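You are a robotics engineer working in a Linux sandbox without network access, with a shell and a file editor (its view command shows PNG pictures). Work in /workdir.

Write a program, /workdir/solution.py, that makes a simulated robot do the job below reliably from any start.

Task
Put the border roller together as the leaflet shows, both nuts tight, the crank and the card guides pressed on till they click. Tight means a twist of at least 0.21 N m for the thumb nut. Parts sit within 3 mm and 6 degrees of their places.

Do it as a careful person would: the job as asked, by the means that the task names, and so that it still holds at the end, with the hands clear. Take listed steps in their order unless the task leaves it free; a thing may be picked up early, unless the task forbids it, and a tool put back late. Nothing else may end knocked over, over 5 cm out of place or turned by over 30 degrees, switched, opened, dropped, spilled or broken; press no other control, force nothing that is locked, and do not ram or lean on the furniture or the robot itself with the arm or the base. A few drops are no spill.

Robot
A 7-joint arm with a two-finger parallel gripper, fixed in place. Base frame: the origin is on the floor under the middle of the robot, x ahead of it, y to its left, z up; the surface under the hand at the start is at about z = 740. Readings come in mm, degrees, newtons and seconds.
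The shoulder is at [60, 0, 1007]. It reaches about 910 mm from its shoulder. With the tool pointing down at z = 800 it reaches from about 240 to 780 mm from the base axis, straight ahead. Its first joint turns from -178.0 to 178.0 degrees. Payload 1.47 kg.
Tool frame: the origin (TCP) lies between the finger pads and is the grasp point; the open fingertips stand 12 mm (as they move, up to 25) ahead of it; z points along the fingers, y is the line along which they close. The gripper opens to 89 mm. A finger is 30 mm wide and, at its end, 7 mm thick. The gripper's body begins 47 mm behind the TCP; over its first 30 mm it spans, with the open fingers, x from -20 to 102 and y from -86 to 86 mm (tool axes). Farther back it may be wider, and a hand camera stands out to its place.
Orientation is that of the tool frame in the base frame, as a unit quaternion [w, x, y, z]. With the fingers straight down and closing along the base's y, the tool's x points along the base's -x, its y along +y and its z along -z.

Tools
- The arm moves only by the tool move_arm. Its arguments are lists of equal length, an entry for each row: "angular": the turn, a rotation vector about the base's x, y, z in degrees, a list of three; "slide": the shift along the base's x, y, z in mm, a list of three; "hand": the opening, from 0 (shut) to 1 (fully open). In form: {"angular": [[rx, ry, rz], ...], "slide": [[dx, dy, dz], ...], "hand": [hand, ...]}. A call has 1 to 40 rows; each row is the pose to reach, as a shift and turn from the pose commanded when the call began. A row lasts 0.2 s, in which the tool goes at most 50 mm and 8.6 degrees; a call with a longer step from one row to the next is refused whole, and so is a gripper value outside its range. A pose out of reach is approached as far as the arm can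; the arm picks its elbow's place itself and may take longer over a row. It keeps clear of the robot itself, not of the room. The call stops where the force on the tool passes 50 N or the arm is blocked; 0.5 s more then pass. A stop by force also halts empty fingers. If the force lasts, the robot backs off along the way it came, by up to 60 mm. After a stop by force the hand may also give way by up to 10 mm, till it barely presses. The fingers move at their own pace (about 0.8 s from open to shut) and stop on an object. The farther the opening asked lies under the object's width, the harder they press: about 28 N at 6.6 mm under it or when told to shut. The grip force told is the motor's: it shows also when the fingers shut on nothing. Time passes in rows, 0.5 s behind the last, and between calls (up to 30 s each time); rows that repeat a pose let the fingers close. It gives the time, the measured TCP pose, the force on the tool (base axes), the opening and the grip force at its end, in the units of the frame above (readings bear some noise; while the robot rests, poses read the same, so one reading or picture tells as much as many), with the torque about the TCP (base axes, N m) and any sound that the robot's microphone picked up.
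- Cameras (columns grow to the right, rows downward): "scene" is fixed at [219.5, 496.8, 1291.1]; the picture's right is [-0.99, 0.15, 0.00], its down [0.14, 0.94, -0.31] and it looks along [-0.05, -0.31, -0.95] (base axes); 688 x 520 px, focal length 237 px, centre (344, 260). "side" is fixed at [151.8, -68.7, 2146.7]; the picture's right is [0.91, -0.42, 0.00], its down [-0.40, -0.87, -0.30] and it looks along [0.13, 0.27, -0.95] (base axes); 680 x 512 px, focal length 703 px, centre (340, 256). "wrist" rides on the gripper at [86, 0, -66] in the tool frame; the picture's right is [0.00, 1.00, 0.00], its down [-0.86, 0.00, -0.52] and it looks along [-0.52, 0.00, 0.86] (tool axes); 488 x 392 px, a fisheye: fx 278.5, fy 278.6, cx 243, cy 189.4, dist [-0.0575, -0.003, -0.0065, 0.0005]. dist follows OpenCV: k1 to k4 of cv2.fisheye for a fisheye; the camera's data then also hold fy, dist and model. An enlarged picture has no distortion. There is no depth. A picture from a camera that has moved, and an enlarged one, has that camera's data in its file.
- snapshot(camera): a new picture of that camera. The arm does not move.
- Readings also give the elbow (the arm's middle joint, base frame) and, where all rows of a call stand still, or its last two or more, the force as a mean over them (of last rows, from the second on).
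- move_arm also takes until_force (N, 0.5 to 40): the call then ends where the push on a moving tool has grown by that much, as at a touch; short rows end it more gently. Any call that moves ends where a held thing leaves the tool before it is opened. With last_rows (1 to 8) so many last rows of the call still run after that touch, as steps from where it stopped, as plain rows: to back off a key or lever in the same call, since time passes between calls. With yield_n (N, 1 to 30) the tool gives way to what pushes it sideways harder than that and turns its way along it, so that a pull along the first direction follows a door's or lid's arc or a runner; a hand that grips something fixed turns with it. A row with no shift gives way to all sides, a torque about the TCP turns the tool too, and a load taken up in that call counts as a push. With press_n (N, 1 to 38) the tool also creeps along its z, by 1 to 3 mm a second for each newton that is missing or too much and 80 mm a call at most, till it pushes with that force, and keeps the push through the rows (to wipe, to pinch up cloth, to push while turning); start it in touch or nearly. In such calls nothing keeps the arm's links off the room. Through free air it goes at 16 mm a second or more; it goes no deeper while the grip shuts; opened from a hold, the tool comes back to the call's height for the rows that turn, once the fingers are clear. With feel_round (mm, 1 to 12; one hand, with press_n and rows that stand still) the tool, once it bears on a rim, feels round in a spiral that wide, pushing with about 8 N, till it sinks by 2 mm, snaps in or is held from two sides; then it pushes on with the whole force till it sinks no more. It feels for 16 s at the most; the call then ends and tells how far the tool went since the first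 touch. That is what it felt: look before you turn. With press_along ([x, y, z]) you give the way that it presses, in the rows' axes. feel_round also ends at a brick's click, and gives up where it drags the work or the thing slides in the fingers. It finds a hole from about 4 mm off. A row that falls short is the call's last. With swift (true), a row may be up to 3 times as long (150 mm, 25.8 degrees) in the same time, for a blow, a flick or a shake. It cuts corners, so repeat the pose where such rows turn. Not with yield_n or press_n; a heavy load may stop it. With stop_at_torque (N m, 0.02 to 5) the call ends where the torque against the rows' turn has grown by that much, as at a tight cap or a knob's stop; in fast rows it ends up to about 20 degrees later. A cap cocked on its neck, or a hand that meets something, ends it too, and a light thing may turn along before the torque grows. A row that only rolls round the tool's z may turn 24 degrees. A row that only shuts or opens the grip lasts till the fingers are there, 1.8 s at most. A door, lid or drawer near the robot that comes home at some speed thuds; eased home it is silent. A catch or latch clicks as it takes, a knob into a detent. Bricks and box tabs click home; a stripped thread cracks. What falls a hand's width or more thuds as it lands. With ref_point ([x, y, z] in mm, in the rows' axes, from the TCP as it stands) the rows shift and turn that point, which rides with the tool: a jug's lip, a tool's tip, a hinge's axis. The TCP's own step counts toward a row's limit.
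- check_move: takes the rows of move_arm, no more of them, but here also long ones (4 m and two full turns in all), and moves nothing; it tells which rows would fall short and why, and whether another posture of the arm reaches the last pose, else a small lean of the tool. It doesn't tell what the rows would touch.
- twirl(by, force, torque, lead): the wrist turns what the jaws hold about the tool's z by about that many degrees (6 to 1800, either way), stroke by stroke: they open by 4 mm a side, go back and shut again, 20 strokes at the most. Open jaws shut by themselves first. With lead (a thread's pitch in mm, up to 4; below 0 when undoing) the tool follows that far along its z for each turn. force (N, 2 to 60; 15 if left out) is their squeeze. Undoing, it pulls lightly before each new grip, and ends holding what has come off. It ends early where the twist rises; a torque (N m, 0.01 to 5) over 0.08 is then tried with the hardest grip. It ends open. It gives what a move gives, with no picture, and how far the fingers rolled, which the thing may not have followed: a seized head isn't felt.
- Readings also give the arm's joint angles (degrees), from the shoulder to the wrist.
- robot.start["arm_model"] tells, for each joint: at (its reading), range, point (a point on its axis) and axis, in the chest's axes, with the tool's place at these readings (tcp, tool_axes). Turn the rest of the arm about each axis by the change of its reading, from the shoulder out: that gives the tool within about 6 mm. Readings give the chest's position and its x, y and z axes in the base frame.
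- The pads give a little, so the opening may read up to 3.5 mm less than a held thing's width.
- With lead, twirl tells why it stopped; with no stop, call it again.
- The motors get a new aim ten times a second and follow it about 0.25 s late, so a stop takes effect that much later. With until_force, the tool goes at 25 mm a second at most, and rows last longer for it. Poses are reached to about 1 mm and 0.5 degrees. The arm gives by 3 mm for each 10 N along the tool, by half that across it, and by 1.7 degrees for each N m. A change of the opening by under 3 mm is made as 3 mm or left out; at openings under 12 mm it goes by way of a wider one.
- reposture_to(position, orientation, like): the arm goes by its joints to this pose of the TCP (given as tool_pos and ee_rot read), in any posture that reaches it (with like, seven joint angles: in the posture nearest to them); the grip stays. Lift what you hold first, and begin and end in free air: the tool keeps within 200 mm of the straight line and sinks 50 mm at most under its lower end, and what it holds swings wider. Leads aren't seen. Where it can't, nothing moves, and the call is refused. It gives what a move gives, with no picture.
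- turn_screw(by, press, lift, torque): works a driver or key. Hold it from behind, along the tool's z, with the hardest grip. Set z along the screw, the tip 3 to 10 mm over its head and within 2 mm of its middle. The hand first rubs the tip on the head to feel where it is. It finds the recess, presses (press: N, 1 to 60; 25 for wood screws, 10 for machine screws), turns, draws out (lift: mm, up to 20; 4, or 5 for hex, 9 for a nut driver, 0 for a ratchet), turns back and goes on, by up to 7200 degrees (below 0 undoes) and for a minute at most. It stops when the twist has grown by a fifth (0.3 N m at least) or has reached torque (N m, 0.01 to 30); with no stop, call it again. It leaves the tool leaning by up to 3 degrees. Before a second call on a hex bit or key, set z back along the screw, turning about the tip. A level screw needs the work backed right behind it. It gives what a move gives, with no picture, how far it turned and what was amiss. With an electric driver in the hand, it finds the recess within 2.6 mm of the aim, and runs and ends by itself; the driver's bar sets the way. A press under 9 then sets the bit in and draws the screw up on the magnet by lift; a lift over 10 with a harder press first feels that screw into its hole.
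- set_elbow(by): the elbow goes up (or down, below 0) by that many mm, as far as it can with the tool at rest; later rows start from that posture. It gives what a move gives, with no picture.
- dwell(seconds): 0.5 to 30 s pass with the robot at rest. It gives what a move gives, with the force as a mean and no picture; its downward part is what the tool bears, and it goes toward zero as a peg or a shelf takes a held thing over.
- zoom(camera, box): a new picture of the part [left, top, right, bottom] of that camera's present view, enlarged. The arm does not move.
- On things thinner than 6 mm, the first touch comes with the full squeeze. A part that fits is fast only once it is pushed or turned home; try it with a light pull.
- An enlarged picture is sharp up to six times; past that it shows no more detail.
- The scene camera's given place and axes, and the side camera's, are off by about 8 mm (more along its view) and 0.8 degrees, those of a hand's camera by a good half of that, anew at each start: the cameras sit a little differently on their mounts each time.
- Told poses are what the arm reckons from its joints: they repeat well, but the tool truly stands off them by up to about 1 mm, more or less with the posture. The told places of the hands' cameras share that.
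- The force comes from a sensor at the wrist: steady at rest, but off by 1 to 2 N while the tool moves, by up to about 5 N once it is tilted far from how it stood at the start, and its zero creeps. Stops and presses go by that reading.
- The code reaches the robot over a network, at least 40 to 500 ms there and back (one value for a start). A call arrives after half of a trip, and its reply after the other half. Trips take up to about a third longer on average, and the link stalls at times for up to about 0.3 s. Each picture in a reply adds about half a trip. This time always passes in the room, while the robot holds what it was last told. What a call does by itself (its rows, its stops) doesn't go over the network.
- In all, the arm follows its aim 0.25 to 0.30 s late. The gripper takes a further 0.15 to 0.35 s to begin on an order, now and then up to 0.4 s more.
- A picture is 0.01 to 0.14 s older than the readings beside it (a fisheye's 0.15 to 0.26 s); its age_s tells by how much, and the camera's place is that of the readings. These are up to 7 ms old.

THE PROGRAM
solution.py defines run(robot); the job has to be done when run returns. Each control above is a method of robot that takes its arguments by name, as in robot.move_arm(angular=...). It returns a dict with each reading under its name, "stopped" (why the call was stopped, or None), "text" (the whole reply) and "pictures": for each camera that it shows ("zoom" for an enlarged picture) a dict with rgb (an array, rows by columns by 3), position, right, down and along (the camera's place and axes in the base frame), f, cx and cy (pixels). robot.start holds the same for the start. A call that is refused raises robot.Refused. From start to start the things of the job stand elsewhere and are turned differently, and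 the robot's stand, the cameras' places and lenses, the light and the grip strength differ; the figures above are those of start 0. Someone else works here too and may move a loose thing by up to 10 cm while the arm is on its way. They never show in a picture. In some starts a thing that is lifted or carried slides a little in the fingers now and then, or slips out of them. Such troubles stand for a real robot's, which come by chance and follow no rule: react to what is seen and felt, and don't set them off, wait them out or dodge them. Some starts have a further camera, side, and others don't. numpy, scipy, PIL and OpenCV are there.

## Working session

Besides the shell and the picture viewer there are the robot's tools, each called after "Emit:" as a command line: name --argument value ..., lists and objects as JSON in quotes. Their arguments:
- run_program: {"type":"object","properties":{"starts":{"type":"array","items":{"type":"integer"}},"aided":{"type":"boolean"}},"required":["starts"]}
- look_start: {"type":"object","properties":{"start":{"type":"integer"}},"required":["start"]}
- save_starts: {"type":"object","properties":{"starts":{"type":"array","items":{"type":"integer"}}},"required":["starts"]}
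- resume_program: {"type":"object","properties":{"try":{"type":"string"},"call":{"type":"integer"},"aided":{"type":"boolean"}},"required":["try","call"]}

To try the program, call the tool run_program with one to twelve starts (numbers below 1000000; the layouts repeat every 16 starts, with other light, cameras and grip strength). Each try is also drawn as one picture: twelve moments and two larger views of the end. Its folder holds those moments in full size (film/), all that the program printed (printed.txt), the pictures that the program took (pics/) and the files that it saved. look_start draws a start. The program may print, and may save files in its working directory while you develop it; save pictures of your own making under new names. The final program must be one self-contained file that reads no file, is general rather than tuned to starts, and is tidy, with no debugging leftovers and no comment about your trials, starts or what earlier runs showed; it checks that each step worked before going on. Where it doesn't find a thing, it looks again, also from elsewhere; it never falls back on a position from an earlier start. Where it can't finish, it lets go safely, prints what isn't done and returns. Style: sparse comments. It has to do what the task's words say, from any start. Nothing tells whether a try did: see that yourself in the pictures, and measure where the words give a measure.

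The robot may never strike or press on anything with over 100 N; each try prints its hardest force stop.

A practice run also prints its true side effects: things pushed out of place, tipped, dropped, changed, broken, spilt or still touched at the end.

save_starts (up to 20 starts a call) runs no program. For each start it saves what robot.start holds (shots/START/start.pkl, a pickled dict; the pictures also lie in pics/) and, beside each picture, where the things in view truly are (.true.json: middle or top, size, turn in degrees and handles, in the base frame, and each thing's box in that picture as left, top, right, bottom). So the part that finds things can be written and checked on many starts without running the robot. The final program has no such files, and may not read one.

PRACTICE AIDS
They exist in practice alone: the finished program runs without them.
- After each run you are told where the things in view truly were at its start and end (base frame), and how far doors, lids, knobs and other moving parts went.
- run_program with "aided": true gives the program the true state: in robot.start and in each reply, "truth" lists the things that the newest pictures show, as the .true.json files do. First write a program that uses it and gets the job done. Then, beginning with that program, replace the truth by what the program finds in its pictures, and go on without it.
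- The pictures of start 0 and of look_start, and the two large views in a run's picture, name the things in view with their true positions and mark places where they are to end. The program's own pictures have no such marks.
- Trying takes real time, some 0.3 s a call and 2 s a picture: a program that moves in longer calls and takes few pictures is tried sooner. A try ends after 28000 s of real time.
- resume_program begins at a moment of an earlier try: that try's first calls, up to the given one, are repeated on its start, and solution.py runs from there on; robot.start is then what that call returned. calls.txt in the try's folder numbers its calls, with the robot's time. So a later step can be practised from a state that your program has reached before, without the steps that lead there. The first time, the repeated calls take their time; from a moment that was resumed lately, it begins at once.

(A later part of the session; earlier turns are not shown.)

```bash
cd /workdir/dev; cat p5_arm.py p6_bench.py
```

```text
# ---------------------------------------------------------------- the arm

DOWN = np.diag([-1.0, 1.0, -1.0])
FULL_WIDTH = 88.7


def turns(axes, radians):
    """Rotation matrices about one axis for many angles."""
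    K = np.cross(np.eye(3), axes)
    s, c = np.sin(radians)[:, None, None], np.cos(radians)[:, None, None]
    return np.eye(3) + s * K + (1 - c) * (K @ K)


class Kinematics:
    def __init__(self, start):
        model = start['arm_model']
        chest = pose(start['chest position'], np.array(start['chest axes'], float).T)
        self.at, self.range = np.array(model['at']), np.array(model['range'])
        self.points, self.axes = apply(chest, model['point']), unit(np.array(model['axis']) @ chest[:3, :3].T)
        self.tool = tool_pose(start)
        self.shoulder = self.points[0]

    def forward(self, q):
        """Tool poses, joint places and joint axes for rows of joint angles."""
        q, T = np.asarray(q), np.tile(np.eye(4), (len(q), 1, 1))
        points, axes = np.empty((2, len(q), 7, 3))
        for i in range(7):
            points[:, i] = T[:, :3, :3] @ self.points[i] + T[:, :3, 3]
            axes[:, i] = T[:, :3, :3] @ self.axes[i]
            link = np.tile(np.eye(4), (len(q), 1, 1))
            link[:, :3, :3] = turns(self.axes[i], np.radians(q[:, i] - self.at[i]))
            link[:, :3, 3] = self.points[i] - link[:, :3, :3] @ self.points[i]
            T = T @ link
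        return T @ self.tool, points, axes

    def solve(self, goals, like=None):
        """Elbow-up joint angles for tool poses, and whether each pose is reached."""
        goals = np.asarray(goals)
        if like is None:
            wrist = goals[:, :3, 3] - 200 * goals[:, :3, 2] - self.shoulder
            q = np.tile([0.0, 20, 0, 95, 0, 75, 0], (len(goals), 1))
            q[:, 0] = np.degrees(np.arctan2(wrist[:, 1], wrist[:, 0]))
            D = self.forward(q)[0][:, :3, :3].transpose(0, 2, 1) @ goals[:, :3, :3]
            q[:, 6] = np.degrees(np.arctan2(D[:, 1, 0] - D[:, 0, 1], D[:, 0, 0] + D[:, 1, 1]))
        else:
            q = np.tile(np.asarray(like, float), (len(goals), 1))
        low, high = self.range[:, 0] + 4, self.range[:, 1] - 4
        low[3] = 32
        for k in range(45):
            q = np.clip(q, low, high)
            T, points, axes = self.forward(q)
            spin = Rotation.from_matrix(goals[:, :3, :3] @ T[:, :3, :3].transpose(0, 2, 1)).as_rotvec()
            error = np.c_[(goals[:, :3, 3] - T[:, :3, 3]) / 300, spin]
            J = np.concatenate([np.cross(axes, T[:, None, :3, 3] - points) / 300, axes], 2).transpose(0, 2, 1)
            for _ in range(2):
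                inverse = J.transpose(0, 2, 1) @ np.linalg.inv(J @ J.transpose(0, 2, 1) + 2e-3 * np.eye(6))
                pull = np.zeros_like(q)
                pull[:, 2] = -0.4 * np.radians(q[:, 2]) * (k < 25)
                dq = pull + (inverse @ (error - (J @ pull[..., None])[..., 0])[..., None])[..., 0]
                J = J * ~(((q <= low) & (dq < 0)) | ((q >= high) & (dq > 0)))[:, None]
            q = q + np.degrees(dq) * np.minimum(1, 0.4 / np.abs(dq).max(1, keepdims=True).clip(1e-9))
        return np.clip(q, low, high), np.abs(error).max(1) < 0.003


def tool_pose(reading):
    w, x, y, z = reading['ee_rot']
    return pose(reading['tool_pos'], Rotation.from_quat([x, y, z, w]).as_matrix())


class Mishap(Exception):
    """Something went otherwise than planned; the step is taken up again from a fresh look."""


class Refusal(Mishap):
    """The robot would not make a move."""


class Stuck(Exception):
    """The job cannot go on."""


class Arm:
    def __init__(self, robot):
        self.robot, self.reading, self.kin = robot, robot.start, Kinematics(robot.start)
        self.opening, self.gripped, self.sounds = 1.0, None, []
        self.lens = View(robot.start['pictures']['wrist'])
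        self.camera = inv(self.T) @ self.lens.told
        self.mount = np.r_[self.camera[:3, 3], 0, 0, 0]

    @property
    def T(self):
        return tool_pose(self.reading)

    @property
    def width(self):
        return self.reading['width']

    @property
    def force(self):
        return np.array(self.reading['contact_force'])

    @property
    def joints(self):
        return np.array(self.reading['joint angles'])

    def call(self, control, **arguments):
        try:
            self.reading = getattr(self.robot, control)(**arguments)
        except self.robot.Refused as refusal:
            raise Refusal(f'a move was refused ({refusal})') from refusal
        self.sounds += str(self.reading.get('heard') or '').replace(',', ' ').split()
        if self.gripped and self.width < self.gripped - min(6, self.gripped / 2):
            self.gripped = None
            raise Mishap('the part slipped out of the fingers')
        return self.reading['stopped']

    def rows(self, poses, **options):
        T = self.T
        return self.call('move_arm', slide=[(P[:3, 3] - T[:3, 3]).tolist() for P in poses],
                         angular=[rotvec(P[:3, :3] @ T[:3, :3].T).tolist() for P in poses],
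                         hand=[self.opening] * len(poses), **options)

    def line(self, goal, pace=30.0, **options):
        """Straight to a pose at `pace` mm a row; returns why it stopped short, if it did."""
        far, turned = apart(self.T, goal)
        n = int(np.clip(np.ceil(max(far / pace, turned / 7)), 1, 38))
        return self.rows([between(self.T, goal, min(i / n, 1)) for i in range(1, n + (1 if options else 3))], **options)

    def go(self, goal, pace=30.0):
        for _ in range(2):
            stopped = self.line(goal, pace)
            if stopped:
                raise Mishap(f'the arm was stopped ({stopped})')
            if reach(self.T, goal) < 5:
                return
        raise Mishap('the arm does not get there')

    def settle(self, goal):
        """As near to a pose as the motors' steps of 1 mm and half a degree allow."""
        for _ in range(3):
            T = self.T
            shift, turned = goal[:3, 3] - T[:3, 3], rotvec(goal[:3, :3] @ T[:3, :3].T)
            if np.abs(shift).max() < 0.58 and np.abs(turned).max() < 0.33:
                break
            self.go(pose(T[:3, 3] + shift.round(), rot((2 * turned).round() / 2, 1) @ T[:3, :3]))

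    def feel(self, shift, force, pace=5.0):
        """Shift the tool until something is touched; returns whether it was."""
        return bool(self.line(shifted(self.T, shift), pace, until_force=force))

    def rise(self, by):
        if by > 1:
            self.line(shifted(self.T, by * Z), 15)

    def jaws(self, width):
        before, self.gripped, self.opening = self.opening, None, min(1.0, width / FULL_WIDTH)
        if self.opening != before:
            self.rows([self.T] * 2)

    def grip(self, width):
        """Shut the fingers; returns whether they hold something of that width."""
        self.jaws(0)
        if -4.5 < self.width - width < 1.5:
            self.gripped = self.width
        return self.gripped is not None

    def swing_to(self, goal, q):
        """By the joints, in short stretches so that the path is the one that was checked."""
        start = self.joints
        n = int(np.ceil(max(abs(q[0] - start[0]) / 45, np.abs(q - start).max() / 100, 1)))
        for i in range(1, n + 1):
            like = start + (q - start) * i / n
            P = goal if i == n else self.kin.forward([like])[0][0]
            x, y, z, w = Rotation.from_matrix(P[:3, :3]).as_quat()
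            try:
                stopped = self.call('reposture_to', position=P[:3, 3].tolist(), orientation=[w, x, y, z],
                                    like=like.tolist())
            except Refusal:
                path = start + (q - start) * np.linspace(i - 1, i, 21)[1:, None] / n
                stopped = self.rows(list(self.kin.forward(path)[0]))
            if stopped:
                raise Mishap(f'the arm was stopped on its way ({stopped})')

    def aim(self, point, distance, yaw, elevation):
        """The tool pose from which the hand camera looks at a point."""
        R = rot(Z, yaw) @ rot(Y, elevation - 90 + angle(self.camera[:3, 2], Z)) @ DOWN
        return pose(point - R @ (self.mount[:3] + distance * self.camera[:3, 2]), R)

    def view(self, box=None):
        if box is None:
            picture = self.robot.snapshot(camera='wrist')['pictures']['wrist']
        else:
            picture = self.robot.zoom(camera='wrist', box=[round(float(v)) for v in box])['pictures']['zoom']
        view = View(picture, self.T, self.width)
        view.frame = view.mounted(self.mount)
        return view

    def view_of(self, points, margin):
        """An enlarged picture of those points that the hand does not hide."""
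        local = apply(inv(self.T @ pose(self.mount[:3], self.camera[:3, :3])), points)
        pixels = self.lens.pixels(local).clip(0, self.lens.size * [1, 0.8])
        half = np.ptp(pixels, axis=0).max() / 2 + margin * self.lens.f[0] / np.linalg.norm(local, axis=1).mean()
        half = round(np.clip(half, 42, 135))
        middle = np.clip((pixels.min(0) + pixels.max(0)) / 2, half, self.lens.size - half).round()
        return self.view([*(middle - half), *(middle + half)])
# ---------------------------------------------------------------- the bench: what lies where, and free ways

WIDE = (118, 50, 368, 300)
ROUNDS = ([(-270, -250), (-270, -40), (0, -90), (270, -40), (270, -250), (0, -290)],
          [(440, -280), (420, 0), (140, -60), (140, -260), (-140, -260), (-140, -60), (-420, 0), (-440, -280)])
LEVELS = ([(0, 900), (110, 700), (160, 680), (182, 660)], [(160, 560), (220, 620), (220, 500), (300, 440)])
SAFE_DEPTH = 250


class Bench:
    def __init__(self, robot):
        self.arm = Arm(robot)
        self.floor, self.base, self.leaflet = 740 + MAT, None, None
        self.things, self.clutter, self.mounted, self.charts = [], [], [], []
        self.held = None

    def fixed(self):
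        items = [(kind.shape, self.base @ T) for kind, T in self.mounted]
        return items + [(shape, T) for shape, T in ((BASE.shape, self.base), (LEAFLET, self.leaflet)) if T is not None]

    def in_hand(self):
        return [(self.held.kind.shape, self.arm.T @ self.held.T)] if self.held else []

    def obstacles(self, but=None, clutter=True):
        things = [(thing.kind.shape, thing.T) for thing in self.things if thing is not but and thing.sure]
        return things + self.fixed() + self.clutter * clutter

    def clear(self, T, width, margin, obstacles, load=None, floor=None):
        """Whether the hand, and what it holds, keeps a margin from the floor and the obstacles."""
        points = apply(T, hand(width).skin)
        if points[:, 2].min() < (self.floor + margin if floor is None else floor):
            return False
        if load is not None:
            points = np.vstack([points, apply(T @ load.T, load.kind.shape.skin)])
        return not touching(points, obstacles, margin)

    def postures(self, poses):
        """Joint angles for tool poses, and how awkward each is (infinite if out of the question)."""
        kin = self.arm.kin
        q, reached = kin.solve(poses)
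        room = np.minimum(q - kin.range[:, 0], kin.range[:, 1] - q).min(1)
        cost = np.abs(q[:, 2]) / 20 + np.maximum(0, 30 - room) / 6 + np.maximum(0, -15 - q[:, 1]) / 6
        cost += np.maximum(0, 50 - q[:, 3]) / 6
        for i, joints in enumerate(kin.forward(q)[1]):
            elbow, wrist, flange = joints[3], joints[5], apply(poses[i], -200 * Z)
            links = np.vstack([np.linspace(elbow, wrist, 8), np.linspace(wrist, flange, 3)])
            if not reached[i] or room[i] < 7 or links[:, 2].min() < self.floor + 90 or not self.roomy(links):
                cost[i] = np.inf
        return q, cost

    def easiest(self, poses, lifts, allowed, extra=0.0):
        """Of tool poses, the one of least cost that is reachable and allowed at all these heights over it."""
        if not len(poses):
            return None, np.inf
        lifted = [[shifted(T, lift * Z) for lift in lifts] for T in poses]
        cost = self.postures([T for row in lifted for T in (row[0], row[-1])])[1].reshape(-1, 2).max(1) + extra
        for i in np.argsort(cost):
            if np.isfinite(cost[i]) and all(allowed(T) for T in lifted[i]):
                return poses[i], cost[i]
        return None, np.inf

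    def roomy(self, links):
        if self.leaflet is None:
            return True
        local = apply(inv(self.leaflet), links)
        return np.abs(local[:, 0]).max() < 500 and not LEAFLET.touches(local, 65)

    def exposure(self, points):
        """How far points lie out in the strip along the front edge, where a thing that falls may leave the bench."""
        return np.maximum(0, -SAFE_DEPTH - apply(inv(self.leaflet), points)[..., 1])

    def route(self, start, joints, goal, width, load, obstacles):
        """A free way, if there is one: poses, each with joint angles where the arm is to swing there."""
        kin = self.arm.kin

        def free(path, margin):
            return all(self.clear(P, width, margin, obstacles, load) for P in path)

        def straight(A, B):
            far, turned = apart(A, B)
            n = int(max(far / 12, turned / 4)) + 1
            return free([between(A, B, i / n) for i in range(1, n)], 2)

        def swing_path(qa, qb):
            n = int(np.abs((qb - qa) * [3, 3, 2, 2, 1, 1, 1]).max() / 8) + 2
            return kin.forward(np.linspace(qa, qb, n))[0]

        def out(T):
            return np.linalg.norm((T[:3, 3] - kin.shoulder)[:2])

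        def via(T, height, nearest, farthest):
            outward = unit((T[:3, 3] - kin.shoulder) * [1, 1, 0]) * (np.clip(out(T), nearest, farthest) - out(T))
            return shifted(T, outward + Z * max(0, height - T[2, 3]))

        def ways():
            for levels, arched in product(LEVELS, (False, True)):
                for height, radius in levels:
                    A, B = (via(T, self.floor + height, 300, radius) if height else T for T in (start, goal))
                    ((qa,), (reached,)), ((qb,), (cost,)) = kin.solve([A], joints), self.postures([B])
                    stops, reached = [(B, qb)], reached or not height
                    if arched and reached:
                        M = via(kin.forward([(qa + qb) / 2])[0][0], max(A[2, 3], B[2, 3]) + 15, (out(A) + out(B)) / 2, 900)
                        (qm,), (reached,) = kin.solve([M], (qa + qb) / 2)
                        stops.insert(0, (M, qm))
                    if reached and np.isfinite(cost) and straight(start, A) and straight(B, goal):
                        path = np.vstack([swing_path(*pair) for pair in pairwise([qa] + [q for _, q in stops])])
                        if free(path, 15):
                            yield [(A, None)] * (reach(A, start) > 1) + stops + [(goal, None)], path

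        (q,), (cost,) = self.postures([goal])
        if not np.isfinite(cost):
            return None
        if np.abs(q - joints).max() < 25 and straight(start, goal):
            return [(goal, None)]
        first = None
        for way, path in ways():
            if load is None:
                return way
            exposure = self.exposure((np.array([start, goal, *path]) @ load.T)[:, :3, 3])
            if exposure.max() < exposure[:2].max() + 20:
                return way
            first = first or way
        return first

    def travel(self, goal, opening=None):
        arm = self.arm
        if opening is not None:
            arm.jaws(opening)
        way = self.route(arm.T, arm.joints, goal, arm.width, self.held, self.obstacles())
        if way is None:
            raise Mishap('there is no free way')
        for T, joints in way:
            if joints is None:
                arm.go(T)
            else:
                arm.swing_to(T, joints)

    def vantage(self, point, distance, yaw, elevation):
        """The reachable pose nearest to the one asked for from which the camera looks at a point."""
        options = list(product((0, 30, -30, 60, -60, 100, -100, 140, -140, 180), (0, 15, -15, 30, -30), (0, 80)))
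        options = [o for o in options if 35 <= elevation + o[1] <= 110]
        obstacles = self.obstacles()
        poses = [self.arm.aim(point, distance + d, yaw + y, elevation + e) for y, e, d in options]
        T, _ = self.easiest(poses, (0,), lambda T: self.clear(T, FULL_WIDTH, 18, obstacles, self.held),
                            [abs(y) / 30 + abs(e) / 10 + d / 25 for y, e, d in options])
        if T is None:
            raise Mishap('a place cannot be looked at')
        return T

    def bearing(self, point):
        return heading(point - self.arm.kin.shoulder)

    def overlook(self, point, distance=400):
        self.travel(self.vantage(point, distance, self.bearing(point) + 180, 95))

    def find_base(self):
        """Look down on the bench, first where the fixed camera shows purple, until the base is seen."""
        arm = self.arm
        scene = View(arm.robot.start['pictures']['scene'])
        h, s, v = cv2.split(cv2.cvtColor(cv2.GaussianBlur(scene.rgb, (0, 0), 1).astype(np.float32), cv2.COLOR_RGB2HSV))
        purple = np.argwhere((h > 258) & (h < 330) & (s > 0.25) & (v > 25))[:, ::-1]
        first = self.bearing(np.median(scene.onto(purple, self.floor), axis=0) if len(purple) > 50 else arm.T[:3, 3])
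        for aside, out in ((0, 490), (0, 580), (25, 530), (-25, 530), (55, 490), (-55, 490)):
            point = np.r_[arm.kin.shoulder[:2], self.floor] + rot(Z, first + aside) @ [out, 0, 0]
            self.overlook(point)
            chart = Chart(arm.view(), self.floor)
            bases = [base for base in chart.find(BASE) if base.merit > 0.35]
            self.leaflet = chart.find_leaflet(arm.kin.shoulder, first + aside)
            if bases and self.leaflet is not None:
                T = max(bases, key=lambda base: base.merit).T
                x, y, _ = apply(inv(self.leaflet), T[:3, 3])
                if abs(x) < 350 and -420 < y < -50:
                    self.base = T
                    return chart.view
        raise Mishap('the base is not to be seen')

    def gauge(self, views, span, floor=None):
        """Bring the camera's mounting, the base's pose and the views' frames up to what the views show of the base."""
        fits = [search([view], BASE.shape, self.base, (10, 10, 6, 1, 1, 3), span) for view in views]
        good = [(view, T) for view, (T, share) in zip(views, fits) if share > 0.55]
        if len(good) < 4:
            raise Mishap('the base was not seen well')
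        mount, T, error = calibrate(*zip(*good), self.arm.mount, floor)
        log('cal', [round(f[1], 2) for f in fits], mount, T[:3, 3], error)
        if error > 0.45:
            raise Mishap('the views of the base do not agree')
        self.arm.mount, self.base = mount, T
        for view in views:
            view.frame = view.mounted(mount)

    def calibrate(self, attempt):
        """Find the base and measure it, with the camera's mounting, from near and far; returns the far views."""
        arm, near, first = self.arm, [], self.find_base()
        for yaw, elevation in ((180, 90), (110, 52), (40, 70), (250, 52), (320, 75), (200, 60)):
            middle = apply(self.base, 35 * Z)
            self.travel(self.vantage(middle, 270, self.bearing(middle) + yaw + 15 * attempt, elevation))
            near.append(arm.view_of(apply(self.base, BASE.shape.vertices), 12))
        self.gauge(near, 12)
        floor, far = self.touch_deck() - DECK, self.pass_over(0)
        self.gauge(near + far, 5, floor)
        first.frame = first.mounted(arm.mount)
        leaflet = Chart(first, floor).find_leaflet(arm.kin.shoulder, heading(self.leaflet[:, 1]))
        self.leaflet = self.leaflet if leaflet is None else leaflet
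        T = max((fit(near, BASE.shape, self.base @ turn(Z, yaw), (1, 1, 1, 0.2, 0.2, 0.5), 1.5) for yaw in (0, 180)),
                key=lambda f: f[1])[0]
        self.floor, self.base = floor, pose([*T[:2, 3], floor], rot(Z, heading(T[:, 0])))
        return far

    def touch_deck(self):
        """The height of the base's top, felt with the shut fingers."""
        arm, frame = self.arm, pose(self.base[:3, 3], rot(Z, heading(self.base[:, 0])))
        poses = [frame @ grip_pose((0, i * 62, DECK + 8), j * X, -Z, 0, 0) for i in SIDES for j in SIDES]
        above, _ = self.easiest(poses, (0, 60, 110), lambda T: self.clear(T, 0, 4, self.obstacles()))
        if above is None:
            raise Mishap('the base is out of reach')
        self.travel(shifted(above, 110 * Z))
        arm.jaws(0)
        arm.go(shifted(above, 25 * Z))
        if not arm.feel(-50 * Z, 2, 1.5):
            raise Mishap('the base was not felt')
        height = arm.T[2, 3] - finger_reach(0)
        arm.rise(110)
        arm.jaws(FULL_WIDTH)
        return height

    def check_base(self, span=3.0):
        """Measure the base from where the arm stands; returns whether it is about where it was."""
        view = self.arm.view_of(apply(self.base, BASE.shape.vertices), 5)
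        loose = (span, span, 0.1, 0.03, 0.03, span / 3)

        def measure(T, span):
            screens = [(kind.shape, T @ place) for kind, place in self.mounted] + self.in_hand()
            return fit([view], BASE.shape, T, loose, span, screens)

        T, share = measure(self.base, span)
        if share < 0.75:
            parts = [apply(place, solid) for kind, place in self.mounted for solid in kind.shape.solids]
            whole = Shape(BASE.shape.solids + parts, BASE.shape.lines)
            starts = [T] + [self.base @ pose(shift) for far in (4, 8, 13, 19) for shift in ring(far, 0, n=8)]
            moved, other = max((fit([view], whole, P, loose, 3, self.in_hand()) for P in starts), key=lambda f: f[1])
            if other > 0.45 and (share < 0.5 or reach(moved, T) > 2):
                T, share = max(measure(moved, 1.5), (moved, min(other, 0.5)), key=lambda f: f[1])
        log('base', round(share, 2), offset(self.base, T))
        note(BASE, [view], T, 'base')
        if share > 0.45:
            self.base = pose([*T[:2, 3], self.floor], rot(Z, heading(T[:, 0])))
        return share > 0.45

    def refind_base(self):
        """Look down on the base, and for it if it was moved."""
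        for aside in (0, 60, -60):
            self.travel(self.vantage(apply(self.base, 20 * Z), 370, self.bearing(self.base[:3, 3]) + 180 + aside, 85))
            if self.check_base(5):
                return
            was = self.base
            for base in Chart(self.arm.view(), self.floor, self.in_hand()).find(BASE):
                T = min((base.T @ turn(Z, yaw) for yaw in (0, 180)), key=lambda T: apart(T, was)[1])
                self.base = pose([*T[:2, 3], self.floor], rot(Z, heading(T[:, 0])))
                if self.check_base(10) and self.check_base():
                    return
            self.base = was
        raise Mishap('the base is not to be seen')

    def pass_over(self, attempt):
        """Views of the whole bench, from other places at each attempt."""
        views = []
        self.arm.jaws(FULL_WIDTH)
        for place in ROUNDS[attempt % 2]:
            self.overlook(apply(self.leaflet, [*place, 0]), 380 - 25 * (attempt % 3))
            views.append(self.arm.view(WIDE))
        return views

    def survey(self, views):
        """List afresh the loose parts that views of the whole bench show."""
        self.leaflet, self.things, self.clutter, found = fit_leaflet(views, self.leaflet), [], [], []
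        self.charts = [Chart(view, self.floor, self.fixed()) for view in views]
        for chart in self.charts:
            found += self.detect(chart)
            self.note_clutter(chart)
        self.take_stock(found)

    def shows_colour(self, view, kind, T):
        return colour_share(view, kind, T, self.fixed(), np.median([chart.grey for chart in self.charts], axis=0))

    def wanted(self, kind):
        return KIT[kind] - sum(mounted is kind for mounted, _ in self.mounted)

    def detect(self, chart, kinds=KIT):
        return [thing for kind in kinds if self.wanted(kind) for thing in chart.find(kind)]

    def take_stock(self, found):
        """Add the best of overlapping finds to the list of things."""
        for thing in sorted(found, key=lambda thing: -thing.merit * thing.kind.shape.radius ** 0.3):
            others = [(other.kind.shape, other.T) for other in self.things]
            core = (thing.middle + 3 * apply(thing.T, thing.kind.shape.skin)) / 4
            if not touching(core, others, 0) and self.within_reach(thing.middle):
                thing.sure = sum(other.kind is thing.kind for other in self.things) < self.wanted(thing.kind)
                self.things.append(thing)

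    def within_reach(self, point):
        return 170 < np.linalg.norm((point - self.arm.kin.shoulder)[:2]) < 950

    def note_clutter(self, chart):
        """Wooden things, the roller cradle among them, are obstacles."""
        wood = closed(cv2.morphologyEx(chart.masks['wood'], cv2.MORPH_OPEN, disc(2)), 8)
        for contour in cv2.findContours(wood, cv2.RETR_EXTERNAL, cv2.CHAIN_APPROX_SIMPLE)[0]:
            frame = cv2.minAreaRect(contour)
            if 20 < min(frame[1]) and max(frame[1]) < 170 and cv2.contourArea(contour) > 900:
                corners = chart.place(cv2.approxPolyDP(cv2.convexHull(contour), 1, True)[:, 0])
                height = 28 if min(frame[1]) > 60 else 13
                self.clutter.append((Shape([np.vstack([corners - 10 * Z, corners + (height - 10) * Z])]), np.eye(4)))
```

```bash
cd /workdir/dev; cat p7_hand.py
```

```text
# ---------------------------------------------------------------- taking parts and laying them down

LIFT = 36


@dataclass
class Grasp:
    """A tool pose to grip at and, if the part is only to be laid down again, the one to let go at."""
    tool: np.ndarray
    width: float
    opening: float
    to: np.ndarray = None


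def opening_for(width, tight):
    return min(width + (7 if tight else 14), FULL_WIDTH)


class Handler(Bench):
    def __init__(self, robot):
        super().__init__(robot)
        self.held_width, self.held_rest, self.lost_at = 0.0, 0, None
        self.doubts, self.barred, self.searches, self.balked = [], [], 0, False

    def refit(self, thing, views):
        """Bring a thing's pose up to close views; it lies flat unless they show otherwise."""
        kind, screens = thing.kind, self.obstacles(thing, clutter=False)
        T, share = fit_part(views, kind, thing.T, (4, 4, 3, 8, 8, 8), 4, screens)
        ray = thing.middle - views[0].frame[:3, 3]
        if share < 0.8 and not kind.lookalikes():
            starts = [about(thing.middle, rot(thing.T[:3, k], 24 * side)) @ thing.T for k in (0, 1) for side in SIDES]
            for start in starts + [shifted(thing.T, side * MAT * ray / ray[2]) for side in SIDES]:
                other = fit(views, kind.shape, start, (4, 4, 3, 12, 12, 8), 4, screens)
                T, share = max((T, share), (other[0], other[1] - 0.04), key=lambda f: f[1])
        elif share < 0.8 and kind.bottom(T) < self.floor + CRADLE + 3:
            drop = self.floor - kind.bottom(thing.T)
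            starts = [shifted(thing.T, ray * (drop + level) / ray[2]) for level in (CRADLE, 0, -MAT)]
            fits = [(T, share)] + [fit_part(views, kind, start, (4, 4, 3, 8, 8, 8), 4, screens) for start in starts]
            bonus = 0.08 * touching(starts[0][None, :3, 3], self.clutter, 3)  # over wood, it lies in the cradle
            T, share = max(fits, key=lambda f: f[1] + bonus * (abs(kind.bottom(f[0]) - self.floor - CRADLE) < 2.5))
        rest, twin, tilt = kind.rest_of(T)
        if tilt < 8:
            flat = about(kind.middle(T), swing(twin[:3, :3] @ kind.rests[rest][2], Z)) @ T
            drop = min((level - kind.bottom(flat) for level in (self.floor, self.floor - MAT)), key=abs)
            if abs(drop) < 3:
                ray = kind.middle(flat) - views[-1].frame[:3, 3]
                flat = shifted(flat, ray * drop / ray[2])
            loose = (2, 2, 0.02 if abs(drop) < 3 else 2, 0.01, 0.01, 3)
            flat, flat_share = fit(views, kind.shape, flat, loose, 2, screens)
            if flat_share > share - (0.15 if tilt < 3.5 else 0.04):
                T, share = flat, flat_share
        return T, share

    def look_at(self, thing, margin):
        return self.arm.view_of(apply(thing.T, thing.kind.shape.vertices), margin)

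    def examine(self, thing, yaw):
        """Look at a thing from near by; returns the view if it is still about there."""
        kind = thing.kind
        self.arm.jaws(FULL_WIDTH)
        self.travel(self.vantage(thing.middle, 170 + kind.shape.radius / 2, yaw, 62))
        view = self.look_at(thing, 40)
        rivals = [thing] + [other for other in Chart(view, self.floor, self.fixed()).find(kind)
                            if np.linalg.norm(other.middle - thing.middle) < kind.shape.radius + 8]
        self.things.remove(thing)
        fits = [self.refit(rival, [view]) for rival in rivals]
        T, share = max(fits, key=lambda f: f[1] - 0.04 * bool(kind.rest_of(f[0])[0]))
        log('examine', kind.name, [round(f[1], 2) for f in fits], kind.rest_of(T)[::2], kind.middle(T))
        rest, T, tilt = kind.rest_of(T)
        usual = not rest and tilt <= 5 and len(rivals) > 1
        expected = thing.merit >= 1 and (np.array(kind.miss(T, thing.T)) < (5, 8)).all()
        if share < (0.48 if usual or expected else 0.6):
            return None
        thing.T, thing.merit, thing.sure = T, max(thing.merit, share), True
        self.things.append(thing)
        return view

    def can_take(self, thing, opening, clutter=True):
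        """A test of whether the open hand fits round a thing."""
        obstacles = self.obstacles(thing, clutter and thing.kind not in (PLAIN, DOTTED))
        floor = max(min(self.floor, max(thing.kind.bottom(thing.T), self.floor - MAT)) + 0.5, thing.felt)

        def fits(T):
            return (not self.is_barred(T, opening) and self.clear(T, opening, 1, obstacles, floor=floor - 3)
                    and self.clear(T, opening, 0.5, [(thing.kind.shape, thing.T)], floor=floor))

        return fits

    def is_barred(self, T, opening):
        """Whether the hand has met something unknown on its way to about this pose."""
        return any(width < opening + 1 and reach(T, B) < 6 and abs(T[:, 1] @ B[:, 1]) > 0.9 and T[:, 2] @ B[:, 2] > 0.98
                   for B, width in self.barred)

    def final_grasp(self, thing, places):
        """The grip with which a thing can go straight to its place, if there is one."""
        kind = thing.kind
        if kind.rest_of(thing.T)[0] > (kind is CRANK):
            return None
        for tight in (False, True):
            options = []
            for i, (grip, width) in enumerate(kind.grips):
                opening = opening_for(width, tight)
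                if np.isfinite(places[i]):
                    poses = [T @ grip for T in kind.variants(thing.T) if (T @ grip)[2, 2] < -0.3]
                    tool, cost = self.easiest(poses, (0, 15, 35), self.can_take(thing, opening))
                    if tool is not None:
                        options.append((cost + places[i], Grasp(tool, width, opening)))
            if options:
                return min(options, key=lambda option: option[0])[1]
        return None

    def usable_grips(self, thing, release, tight=False, clutter=True):
        """The grips, best first, for laying a thing down turned by `release`: (its pose, grip, width)."""
        kind, T = thing.kind, thing.kind.rest_of(thing.T)[1]
        floor = max(kind.bottom(T), min(self.floor, thing.middle[2] - 2), thing.felt) - T[2, 3]
        grips = kind.passing_grips(tuple(T[2, :3].round(2)), round(floor, 1), tuple(release[2].round(2)))
        options = list(product(kind.variants(T) if abs(T[2, 2]) > 0.95 else [T], grips))
        if options:
            cost = self.postures([P @ grip for P, (_, grip, _) in options])[1] + [grip[0] for _, grip in options]
            for i in np.argsort(cost)[:np.isfinite(cost).sum()]:
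                P, (_, grip, width) = options[i]
                fits = self.can_take(thing, opening_for(width, tight), clutter)
                if fits(P @ grip) and self.easiest([P @ grip], (15, 35), fits)[0] is not None:
                    yield P, grip, width

    def free_spots(self, thing):
        """Bare places on the mat for a thing, the roomiest and handiest first."""
        spots = apply(self.leaflet, [(x, y, 0) for x in range(-320, 321, 20) for y in range(-380, -20, 20)])
        out = np.linalg.norm((spots - self.arm.kin.shoulder)[:, :2], axis=1)
        spots = spots[np.argsort(np.abs(out - 500) + 2 * self.exposure(spots))]
        rooms = [(chart.room('seen', spots), chart.room('mat', spots)) for chart in self.charts]
        chosen, obstacles = [], self.obstacles(thing)
        for radius in thing.kind.shape.radius + np.array([10, 0, -7]):
            bare, around = np.zeros(len(spots), bool), np.vstack([ring(r, 6, n=24) for r in np.linspace(3, radius, 6)])
            for seen, mat in rooms:
                bare = np.where(seen > radius, mat > radius, bare)
            for spot in spots[bare]:
                new = all(np.linalg.norm(spot - other) > 45 for other in chosen)
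                if new and not touching(around + spot, obstacles, 4):
                    chosen.append(spot)
        return chosen[:16]

    def passing_grasp(self, thing, places, clutter=True):
        """A grip for laying a thing down where and how it can be taken better; one that leans may stay as it is."""
        kind, spots = thing.kind, self.free_spots(thing)
        now, leaning, tilt = kind.rest_of(thing.T)
        plans = [(rest, kind.release(now, rest), goals) for goals in (places, None) for rest in kind.better_rests(now)]
        plans += [(now, kind.rests[now], places)] + [(now, leaning[:3, :3], None)] * (tilt > 10)
        for (rest, release, goals), tight in product(plans, (False, True)):
            for T, grip, width in islice(self.usable_grips(thing, release, tight, clutter), 6):
                opening = opening_for(width, tight)
                to = self.spot_for(thing, rest, release, shifted(T, LIFT * Z) @ grip, grip, opening, spots, goals)
                if to is not None:
                    return Grasp(T @ grip, width, opening, to)
        return None

    def spot_for(self, thing, rest, release, start, grip, opening, spots, places):
        """The tool pose for laying a thing down so that, given `places`, its next grip is possible."""
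        kind, obstacles, was = thing.kind, self.obstacles(thing), (thing.T, thing.felt)
        laid, let_go = ([kind.lying(rot(Z, yaw) @ R, spot) for spot in spots for yaw in range(0, 360, 30)]
                        for R in (kind.rests[rest], release))
        if not laid:
            return None
        tools, load, joints = np.array(let_go) @ grip, Thing(kind, inv(grip)), self.postures([start])[0][0]
        cost = self.postures(tools)[1] + np.repeat(0.15 * np.arange(len(spots)) + self.exposure(spots) / 20, 12)
        if kind is GUIDES and not rest:
            cost += self.postures([T @ kind.grips[0][0] for T in laid])[1]

        def roomy(i):
            return all(self.clear(shifted(tools[i], lift * Z), opening, 4, obstacles, floor=self.floor - 3)
                       for lift in (0, 30))

        def leads_on():
            return not places or self.final_grasp(thing, places) or any(
                next(self.usable_grips(thing, kind.release(rest, better)), None) for better in kind.better_rests(rest))

        try:
            for i in islice(filter(roomy, np.argsort(cost)[:np.isfinite(cost).sum()]), 30):
                thing.T, thing.felt = laid[i], -np.inf
                if leads_on() and self.route(start, joints, shifted(tools[i], 45 * Z), opening - 7, load, obstacles):
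                    return tools[i]
        finally:
            thing.T, thing.felt = was
        return None

    def way_out(self, thing):
        """How the shut fingers can push a thing that is hemmed in toward more room: (tool pose, shift)."""
        obstacles, skin = self.obstacles(thing), apply(thing.T, thing.kind.shape.skin)
        around = np.vstack([apply(T, shape.skin) for shape, T in obstacles])
        around, floor, pushes = around[around[:, 2] < self.floor + 45], max(self.floor + 3, thing.felt), []
        for yaw, far in product(range(0, 360, 10), (30, 45, 60)):
            shift = rot(Z, yaw) @ X * far
            x, y, _ = apply(inv(self.leaflet), thing.middle + shift)
            if abs(x) < 330 and -360 < y < 0:
                (dx, dy, _), room = (around - thing.middle - shift).T, np.full(8, thing.kind.shape.radius + 30)
                np.minimum.at(room, (np.arctan2(dy, dx) // (np.pi / 4)).astype(int), np.hypot(dx, dy))
                beyond = max(0, np.linalg.norm((thing.middle + shift - self.arm.kin.shoulder)[:2]) - 650)
                pushes.append((room.mean() - far / 50 - beyond / 3, shift))
        pushes.sort(key=lambda push: -push[0])

        def open_ways(margin):
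            return islice((shift for _, shift in pushes if not any(
                touching(skin + shift * i / 8, obstacles, min(margin, -1)) for i in range(1, 9))), 24)

        for margin, shift in ((margin, shift) for margin in (5, 2.5, 0.5, -2.5, -6) for shift in open_ways(margin)):
            way, poses, leans = unit(shift), [], list(product((0, -15, 15, -30, 30), range(0, 360, 90)))
            for lean, roll in leans:
                T = pose(R=rot(way, lean) @ rot(Z, heading(way) + roll) @ DOWN)
                tips = apply(T, hand(0).skin)
                height = tips[:, 2] - tips[:, 2].min()
                across = (thing.middle - tips[height < 8].mean(0)) * [1, 1, 0]
                lane = skin[np.abs((skin - thing.middle) @ np.cross(Z, way)) < (10 if roll % 180 == 0 else 18)]
                behind = (lane @ way).min() - 3 - (tips[height < 20] @ way).max() - across @ way
                poses.append(shifted(T, across + behind * way + (floor - tips[:, 2].min()) * Z))

            def free(T):
                return not self.is_barred(T, 0) and self.clear(T, 0, 1, [(thing.kind.shape, thing.T)]) and all(
                    self.clear(shifted(T, shift * i / 5), 0, margin, obstacles, floor=self.floor) for i in range(6))

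            tool, _ = self.easiest(poses, (0, 15, 35), free, [abs(lean) / 10 for lean, _ in leans])
            if tool is not None:
                return tool, shift
        return None

    def nudge(self, thing):
        """Push a thing that lies on the bench out into the open; returns whether there was a way to."""
        arm, push = self.arm, thing.kind.bottom(thing.T) < self.floor + 3 and self.way_out(thing)
        if not push:
            return False
        tool, shift = push
        self.travel(shifted(tool, 35 * Z), 0)
        arm.settle(shifted(tool, 35 * Z))
        if arm.feel(-35 * Z, 4) and arm.T[2, 3] > tool[2, 3] + 3:
            self.barred.append((tool, 0))
        else:
            arm.feel(shift, 8)
        log('nudge', shift, offset(tool, arm.T))
        arm.rise(60)
        self.look_round(thing.middle + shift)
        return True

    def next_thing(self, kind):
        """The likeliest thing of a kind; the bench is looked over again while there is no likely one."""
        def worth(thing):
            doubts = sum(other is kind and np.linalg.norm(place - thing.middle) < 20 for other, place in self.doubts)
            return thing.merit - 0.12 * doubts

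        for least in (0.4, 0.34, 0.34, 0.28, 0.28, 0.0)[self.searches:]:
            best = max((thing for thing in self.things if thing.kind is kind), key=worth, default=None)
            if best and worth(best) > least:
                return best
            self.searches += 1
            if self.searches in (2, 5):
                any(self.search_near(kind, place) for place in self.hiding_places(kind))
            elif self.searches < 5:
                self.survey(self.pass_over(self.searches))
        raise Stuck(f'no {kind.name} is to be had')

    def hiding_places(self, kind):
        """The base, patches of a kind's colour that nothing known accounts for, and where a part was last lost."""
        places, patches = [self.base[:3, 3]], []
        lost_at = places[0] if self.lost_at is None else self.lost_at
        for chart in self.charts:
            mask = np.any([chart.masks[colour] for colour in kind.colour.split()], axis=0)
            for thing in self.things:
                if thing.sure and thing.kind is not kind:
                    mask &= cv2.dilate(chart.shadow(thing.kind.shape, thing.T), disc(4)) == 0
            patches += [chart.place(np.argwhere(blob).mean(0)[::-1]) for blob in chart.blobs(kind, mask)]
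        for patch in sorted(patches, key=lambda patch: np.linalg.norm(patch - lost_at)):
            if len(places) < 4 and self.within_reach(patch) and all(np.linalg.norm(patch - p) > 60 for p in places):
                places.append(np.r_[patch[:2], self.floor])
        lost_at = np.r_[lost_at[:2], self.floor]
        return places + [lost_at] * all(np.linalg.norm(lost_at - place) > 40 for place in places)

    def search_near(self, kind, place):
        """Look from three sides for a part that has fallen about a place; returns whether it is there."""
        arm, fixed, colours, views, charts = self.arm, self.fixed(), kind.colour.split(), [], []
        on_base, mounted = np.linalg.norm(place - self.base[:3, 3]) < 20, [(BASE, np.eye(4))] + self.mounted
        radius, middle = (130, place + 45 * Z) if on_base else (85, place + 15 * Z)
        tops = {int(T[2, 3] + other.shape.high[2]) for other, T in mounted if other in (BLOCKS, FEED, PADS, TOP)}
        levels = {DECK} | tops if on_base else {0}
        arm.jaws(FULL_WIDTH)
        for yaw, elevation in ((180, 90), (100, 60), (260, 60)):
            try:
                self.travel(self.vantage(middle, 160 + radius, self.bearing(middle) + yaw, elevation))
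            except Mishap:
                continue
            views.append(arm.view_of(np.vstack([ring(radius, 0), ring(radius / 2, radius - 25)]) + place, 10))
            charts += [Chart(views[-1], self.floor + level) for level in levels]
        if not views:
            return False
        for chart, (other, T) in product(charts, mounted):
            if other.colour.split()[0] == colours[0]:
                chart.erase(colours, other.shape, self.base @ T)
        guesses = [thing for chart in charts for thing in chart.find(kind, 0.1)
                   if np.linalg.norm(thing.middle - middle) < radius]
        starts = [thing.T for thing in sorted(guesses, key=lambda thing: -thing.merit)[:10]]
        starts += tumbled(charts[::len(levels)], kind, place, radius, fixed)
        if on_base:
            starts += [shifted(self.base @ STEPS[len(self.mounted)].place, lift * Z) for lift in (0, 10, 20, 30)]
        for T, share in best_fits(views, kind, starts, fixed):
            if share > 0.5 and not buried(kind, T, fixed, 0.67) and any(
                    self.shows_colour(view, kind, T) > 0.4 for view in views):
                log('on base' if on_base else 'stray', share, kind.middle(T), kind.rest_of(T)[::2])
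                note(kind, views, T, 'onbase')
                self.things = [old for old in self.things if not buried(old.kind, old.T, [(kind.shape, T)], 0.67)]
                self.things.append(Thing(kind, stub_first(views, T) if kind is DOTTED else T, 1.0))
                if share > 0.66:
                    return True
                break
        return False

    def look_round(self, point):
        """Take stock afresh of the things about a place."""
        self.arm.jaws(FULL_WIDTH)
        self.overlook(np.r_[point[:2], self.floor], 330)
        chart = Chart(self.arm.view(WIDE), self.floor, self.fixed())
        self.charts.append(chart)
        self.things = [thing for thing in self.things if not chart.holds(thing)]
        self.take_stock(self.detect(chart))

    def fetch(self, kind, places):
        """Take a part of this kind with a grip that it can be mounted with."""
        nudges = 0
        for _ in range(15):
            thing = self.next_thing(kind)
            grasp = self.final_grasp(thing, places)
            upright = grasp and grasp.tool[2, 2] < -0.8
            first = self.examine(thing, heading(-grasp.tool[:, 0]) if upright else self.bearing(thing.middle) + 180)
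            self.doubts.append((kind, thing.middle))
            if first is None:
                self.look_round(thing.middle)
                continue
            grasp = self.final_grasp(thing, places) or self.passing_grasp(thing, places)
            if grasp is None and nudges < 4 and self.nudge(thing):
                nudges += 1
                self.doubts.pop()
                continue
            grasp = grasp or self.passing_grasp(thing, places, clutter=False)
            if grasp is None:
                log('no grasp')
                self.doubts += [(kind, thing.middle)] * 3
            elif self.take(thing, grasp, first):
                self.doubts.pop()
                self.barred, self.searches = [], 0
                if grasp.to is None:
                    return
                self.lay_down(grasp.to, grasp.opening)
        raise Mishap(f'the {kind.name} could not be taken')

    def take(self, thing, grasp, first):
        arm, kind = self.arm, thing.kind
        self.travel(shifted(grasp.tool, 35 * Z), grasp.opening)
        second = self.look_at(thing, 10)
        T, share = fit([second], kind.shape, thing.T, (6, 6, 0.1, 0.2, 0.2, 8), 4, self.obstacles(thing, clutter=False))
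        if share < 0.45 or reach(T, thing.T) > 5:
            log('moved?', share, offset(thing.T, T))
            arm.rise(40)
            return False
        if kind is not GUIDES:
            T, _ = self.refit(thing, [first, second])
        log('take', grasp.to is None, 'lean %.0f' % angle(grasp.tool[:3, 2], -Z), round(share, 2), offset(thing.T, T), kind.middle(T))
        note(kind, [first, second], T, 'mat')
        if kind.miss(T, thing.T)[1] > 30:
            thing.T = T
            arm.rise(40)
            return False
        if kind.spin is not None:
            T = pose(T[:3, 3], swing(thing.T[:3, :3] @ kind.spin, T[:3, :3] @ kind.spin) @ thing.T[:3, :3])
        tool, thing.T = T @ inv(thing.T) @ grasp.tool, T
        arm.settle(shifted(tool, 35 * Z))
        if arm.feel(-35 * Z, 4):
            log('touched', arm.T[2, 3] - tool[2, 3])
            if arm.T[2, 3] > tool[2, 3] + 1.5:
                tips = apply(arm.T, hand(grasp.width).skin)[:, 2].min()
                arm.rise(60)
                if tips < self.floor + 1.5:
                    thing.felt = tips + 1
                else:
                    self.barred.append((tool, grasp.opening))
                    self.look_round(thing.middle)
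                return False
            tool = shifted(arm.T, 0.7 * Z)
        arm.settle(tool)
        if not arm.grip(grasp.width):
            log('no grip', arm.width)
            arm.jaws(grasp.opening)
            arm.rise(60)
            return False
        self.things.remove(thing)
        self.held, self.held_width, self.held_rest = Thing(kind, inv(arm.T) @ T), arm.width, kind.rest_of(T)[0]
        self.held.T = shifted(self.held.T, -(inv(arm.T) @ tool)[1, 3] * Y)
        log('gripped', arm.width, offset(arm.T, tool))
        arm.go(shifted(arm.T, LIFT * Z), 8)
        return True

    def check_held(self):
        """Measure how the part sits in the fingers."""
        held, arm = self.held, self.arm
        shape, T = held.kind.shape, arm.T @ held.T
        view = arm.view_of(apply(T, shape.vertices), 10)
        axes = pose(apply(T, shape.middle), arm.T[:3, :3])
        roll = 8 if held.kind is CRANK else 0.3  # it is held by two round ends
        steady, steady_share = fit([view], shape, T, (0.7, 0.7, 0.4, roll / 5, 0.4, 0.4), 3, axes=axes)
        found, share = fit([view], shape, T, (3, 1, 3, roll, 6, 0.5), 3, axes=axes)
        for tilt, shift in product((0, -15, 15, -30, 30, -45, 45), 7 * np.array([0 * X, X, -X, Z, Z - X, Z + X])):
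            if share > (0.75 if abs(tilt) < 20 else 0.6):
                break
            moved = arm.T @ pose(shift, rot(Y, tilt)) @ held.T
            for span in (5, 2):
                moved, other = fit([view], shape, moved, (5, 1, 5, roll, 8, 0.5), span,
                                   axes=pose(apply(moved, shape.middle), arm.T[:3, :3]))
            found, share = max((found, share), (moved, other - 0.05 - abs(tilt) / 500), key=lambda f: f[1])
        log('held', offset(axes, steady @ inv(T) @ axes), round(share, 2), round(steady_share, 2), offset(axes, found @ inv(T) @ axes))
        note(held.kind, [view], steady, 'held')
        slid = np.linalg.norm(held.kind.middle(steady) - axes[:3, 3]) > 1.7 or apart(found, T)[1] > 3.5 or (
            np.linalg.norm(held.kind.middle(found) - axes[:3, 3]) > 3)
        if share > 0.35:
            held.T = inv(arm.T) @ (found if slid and share > steady_share + 0.12 else steady)

    def lay_down(self, tool, opening):
        """Set the held part on the mat; if it has turned in the fingers, as level as the hand's room allows."""
        arm, kind, obstacles = self.arm, self.held.kind, self.obstacles()
        laid = tool @ self.held.T
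        self.travel(shifted(tool, 45 * Z))
        self.check_held()
        poses = [between(tool, laid @ inv(self.held.T), t) for t in (1, 0.7, 0.4, 0)]
        poses = [shifted(T, (self.floor - kind.bottom(T @ self.held.T)) * Z) for T in poses]
        tool, _ = self.easiest(poses, (0, 45), lambda T: self.clear(T, opening, 1, obstacles, floor=self.floor),
                               [0, 9, 18, 27])
        tool = poses[-1] if tool is None else tool
        if max(apart(arm.T, shifted(tool, 45 * Z))) > 2:
            arm.go(shifted(tool, 45 * Z))
        if not arm.feel((tool[2, 3] + 10 - arm.T[2, 3]) * Z, 5):
            arm.feel(-13 * Z, 2, 2.5)
        log('laid', arm.T[2, 3] - tool[2, 3])
        self.balked = arm.T[2, 3] > tool[2, 3] + 7 and not self.balked
        if self.balked:
            self.clutter.append((Shape([rod(25, 0, 20)]), pose([*kind.middle(laid)[:2], self.floor])))
            raise Mishap('the place for laying the part down is taken')
        self.things.append(Thing(kind, laid, 1.0))
        self.let_go(opening)

    def put_aside(self):
        """Lay what the hand holds on a bare place, if possible the way it lay before."""
        kind, opening = self.held.kind, self.arm.width + 8
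        thing = Thing(kind, self.arm.T @ self.held.T)
        spots = self.free_spots(thing)
        for release in [kind.rests[self.held_rest], *kind.rests, thing.T[:3, :3]]:
            tool = self.spot_for(thing, self.held_rest, release, self.arm.T, inv(self.held.T), opening, spots, None)
            if tool is not None:
                return self.lay_down(tool, opening)
        raise Mishap(f'there is no room to put the {kind.name} down')

    def let_go(self, opening):
        self.held = None
        self.arm.jaws(opening)
        self.arm.rise(45)
```

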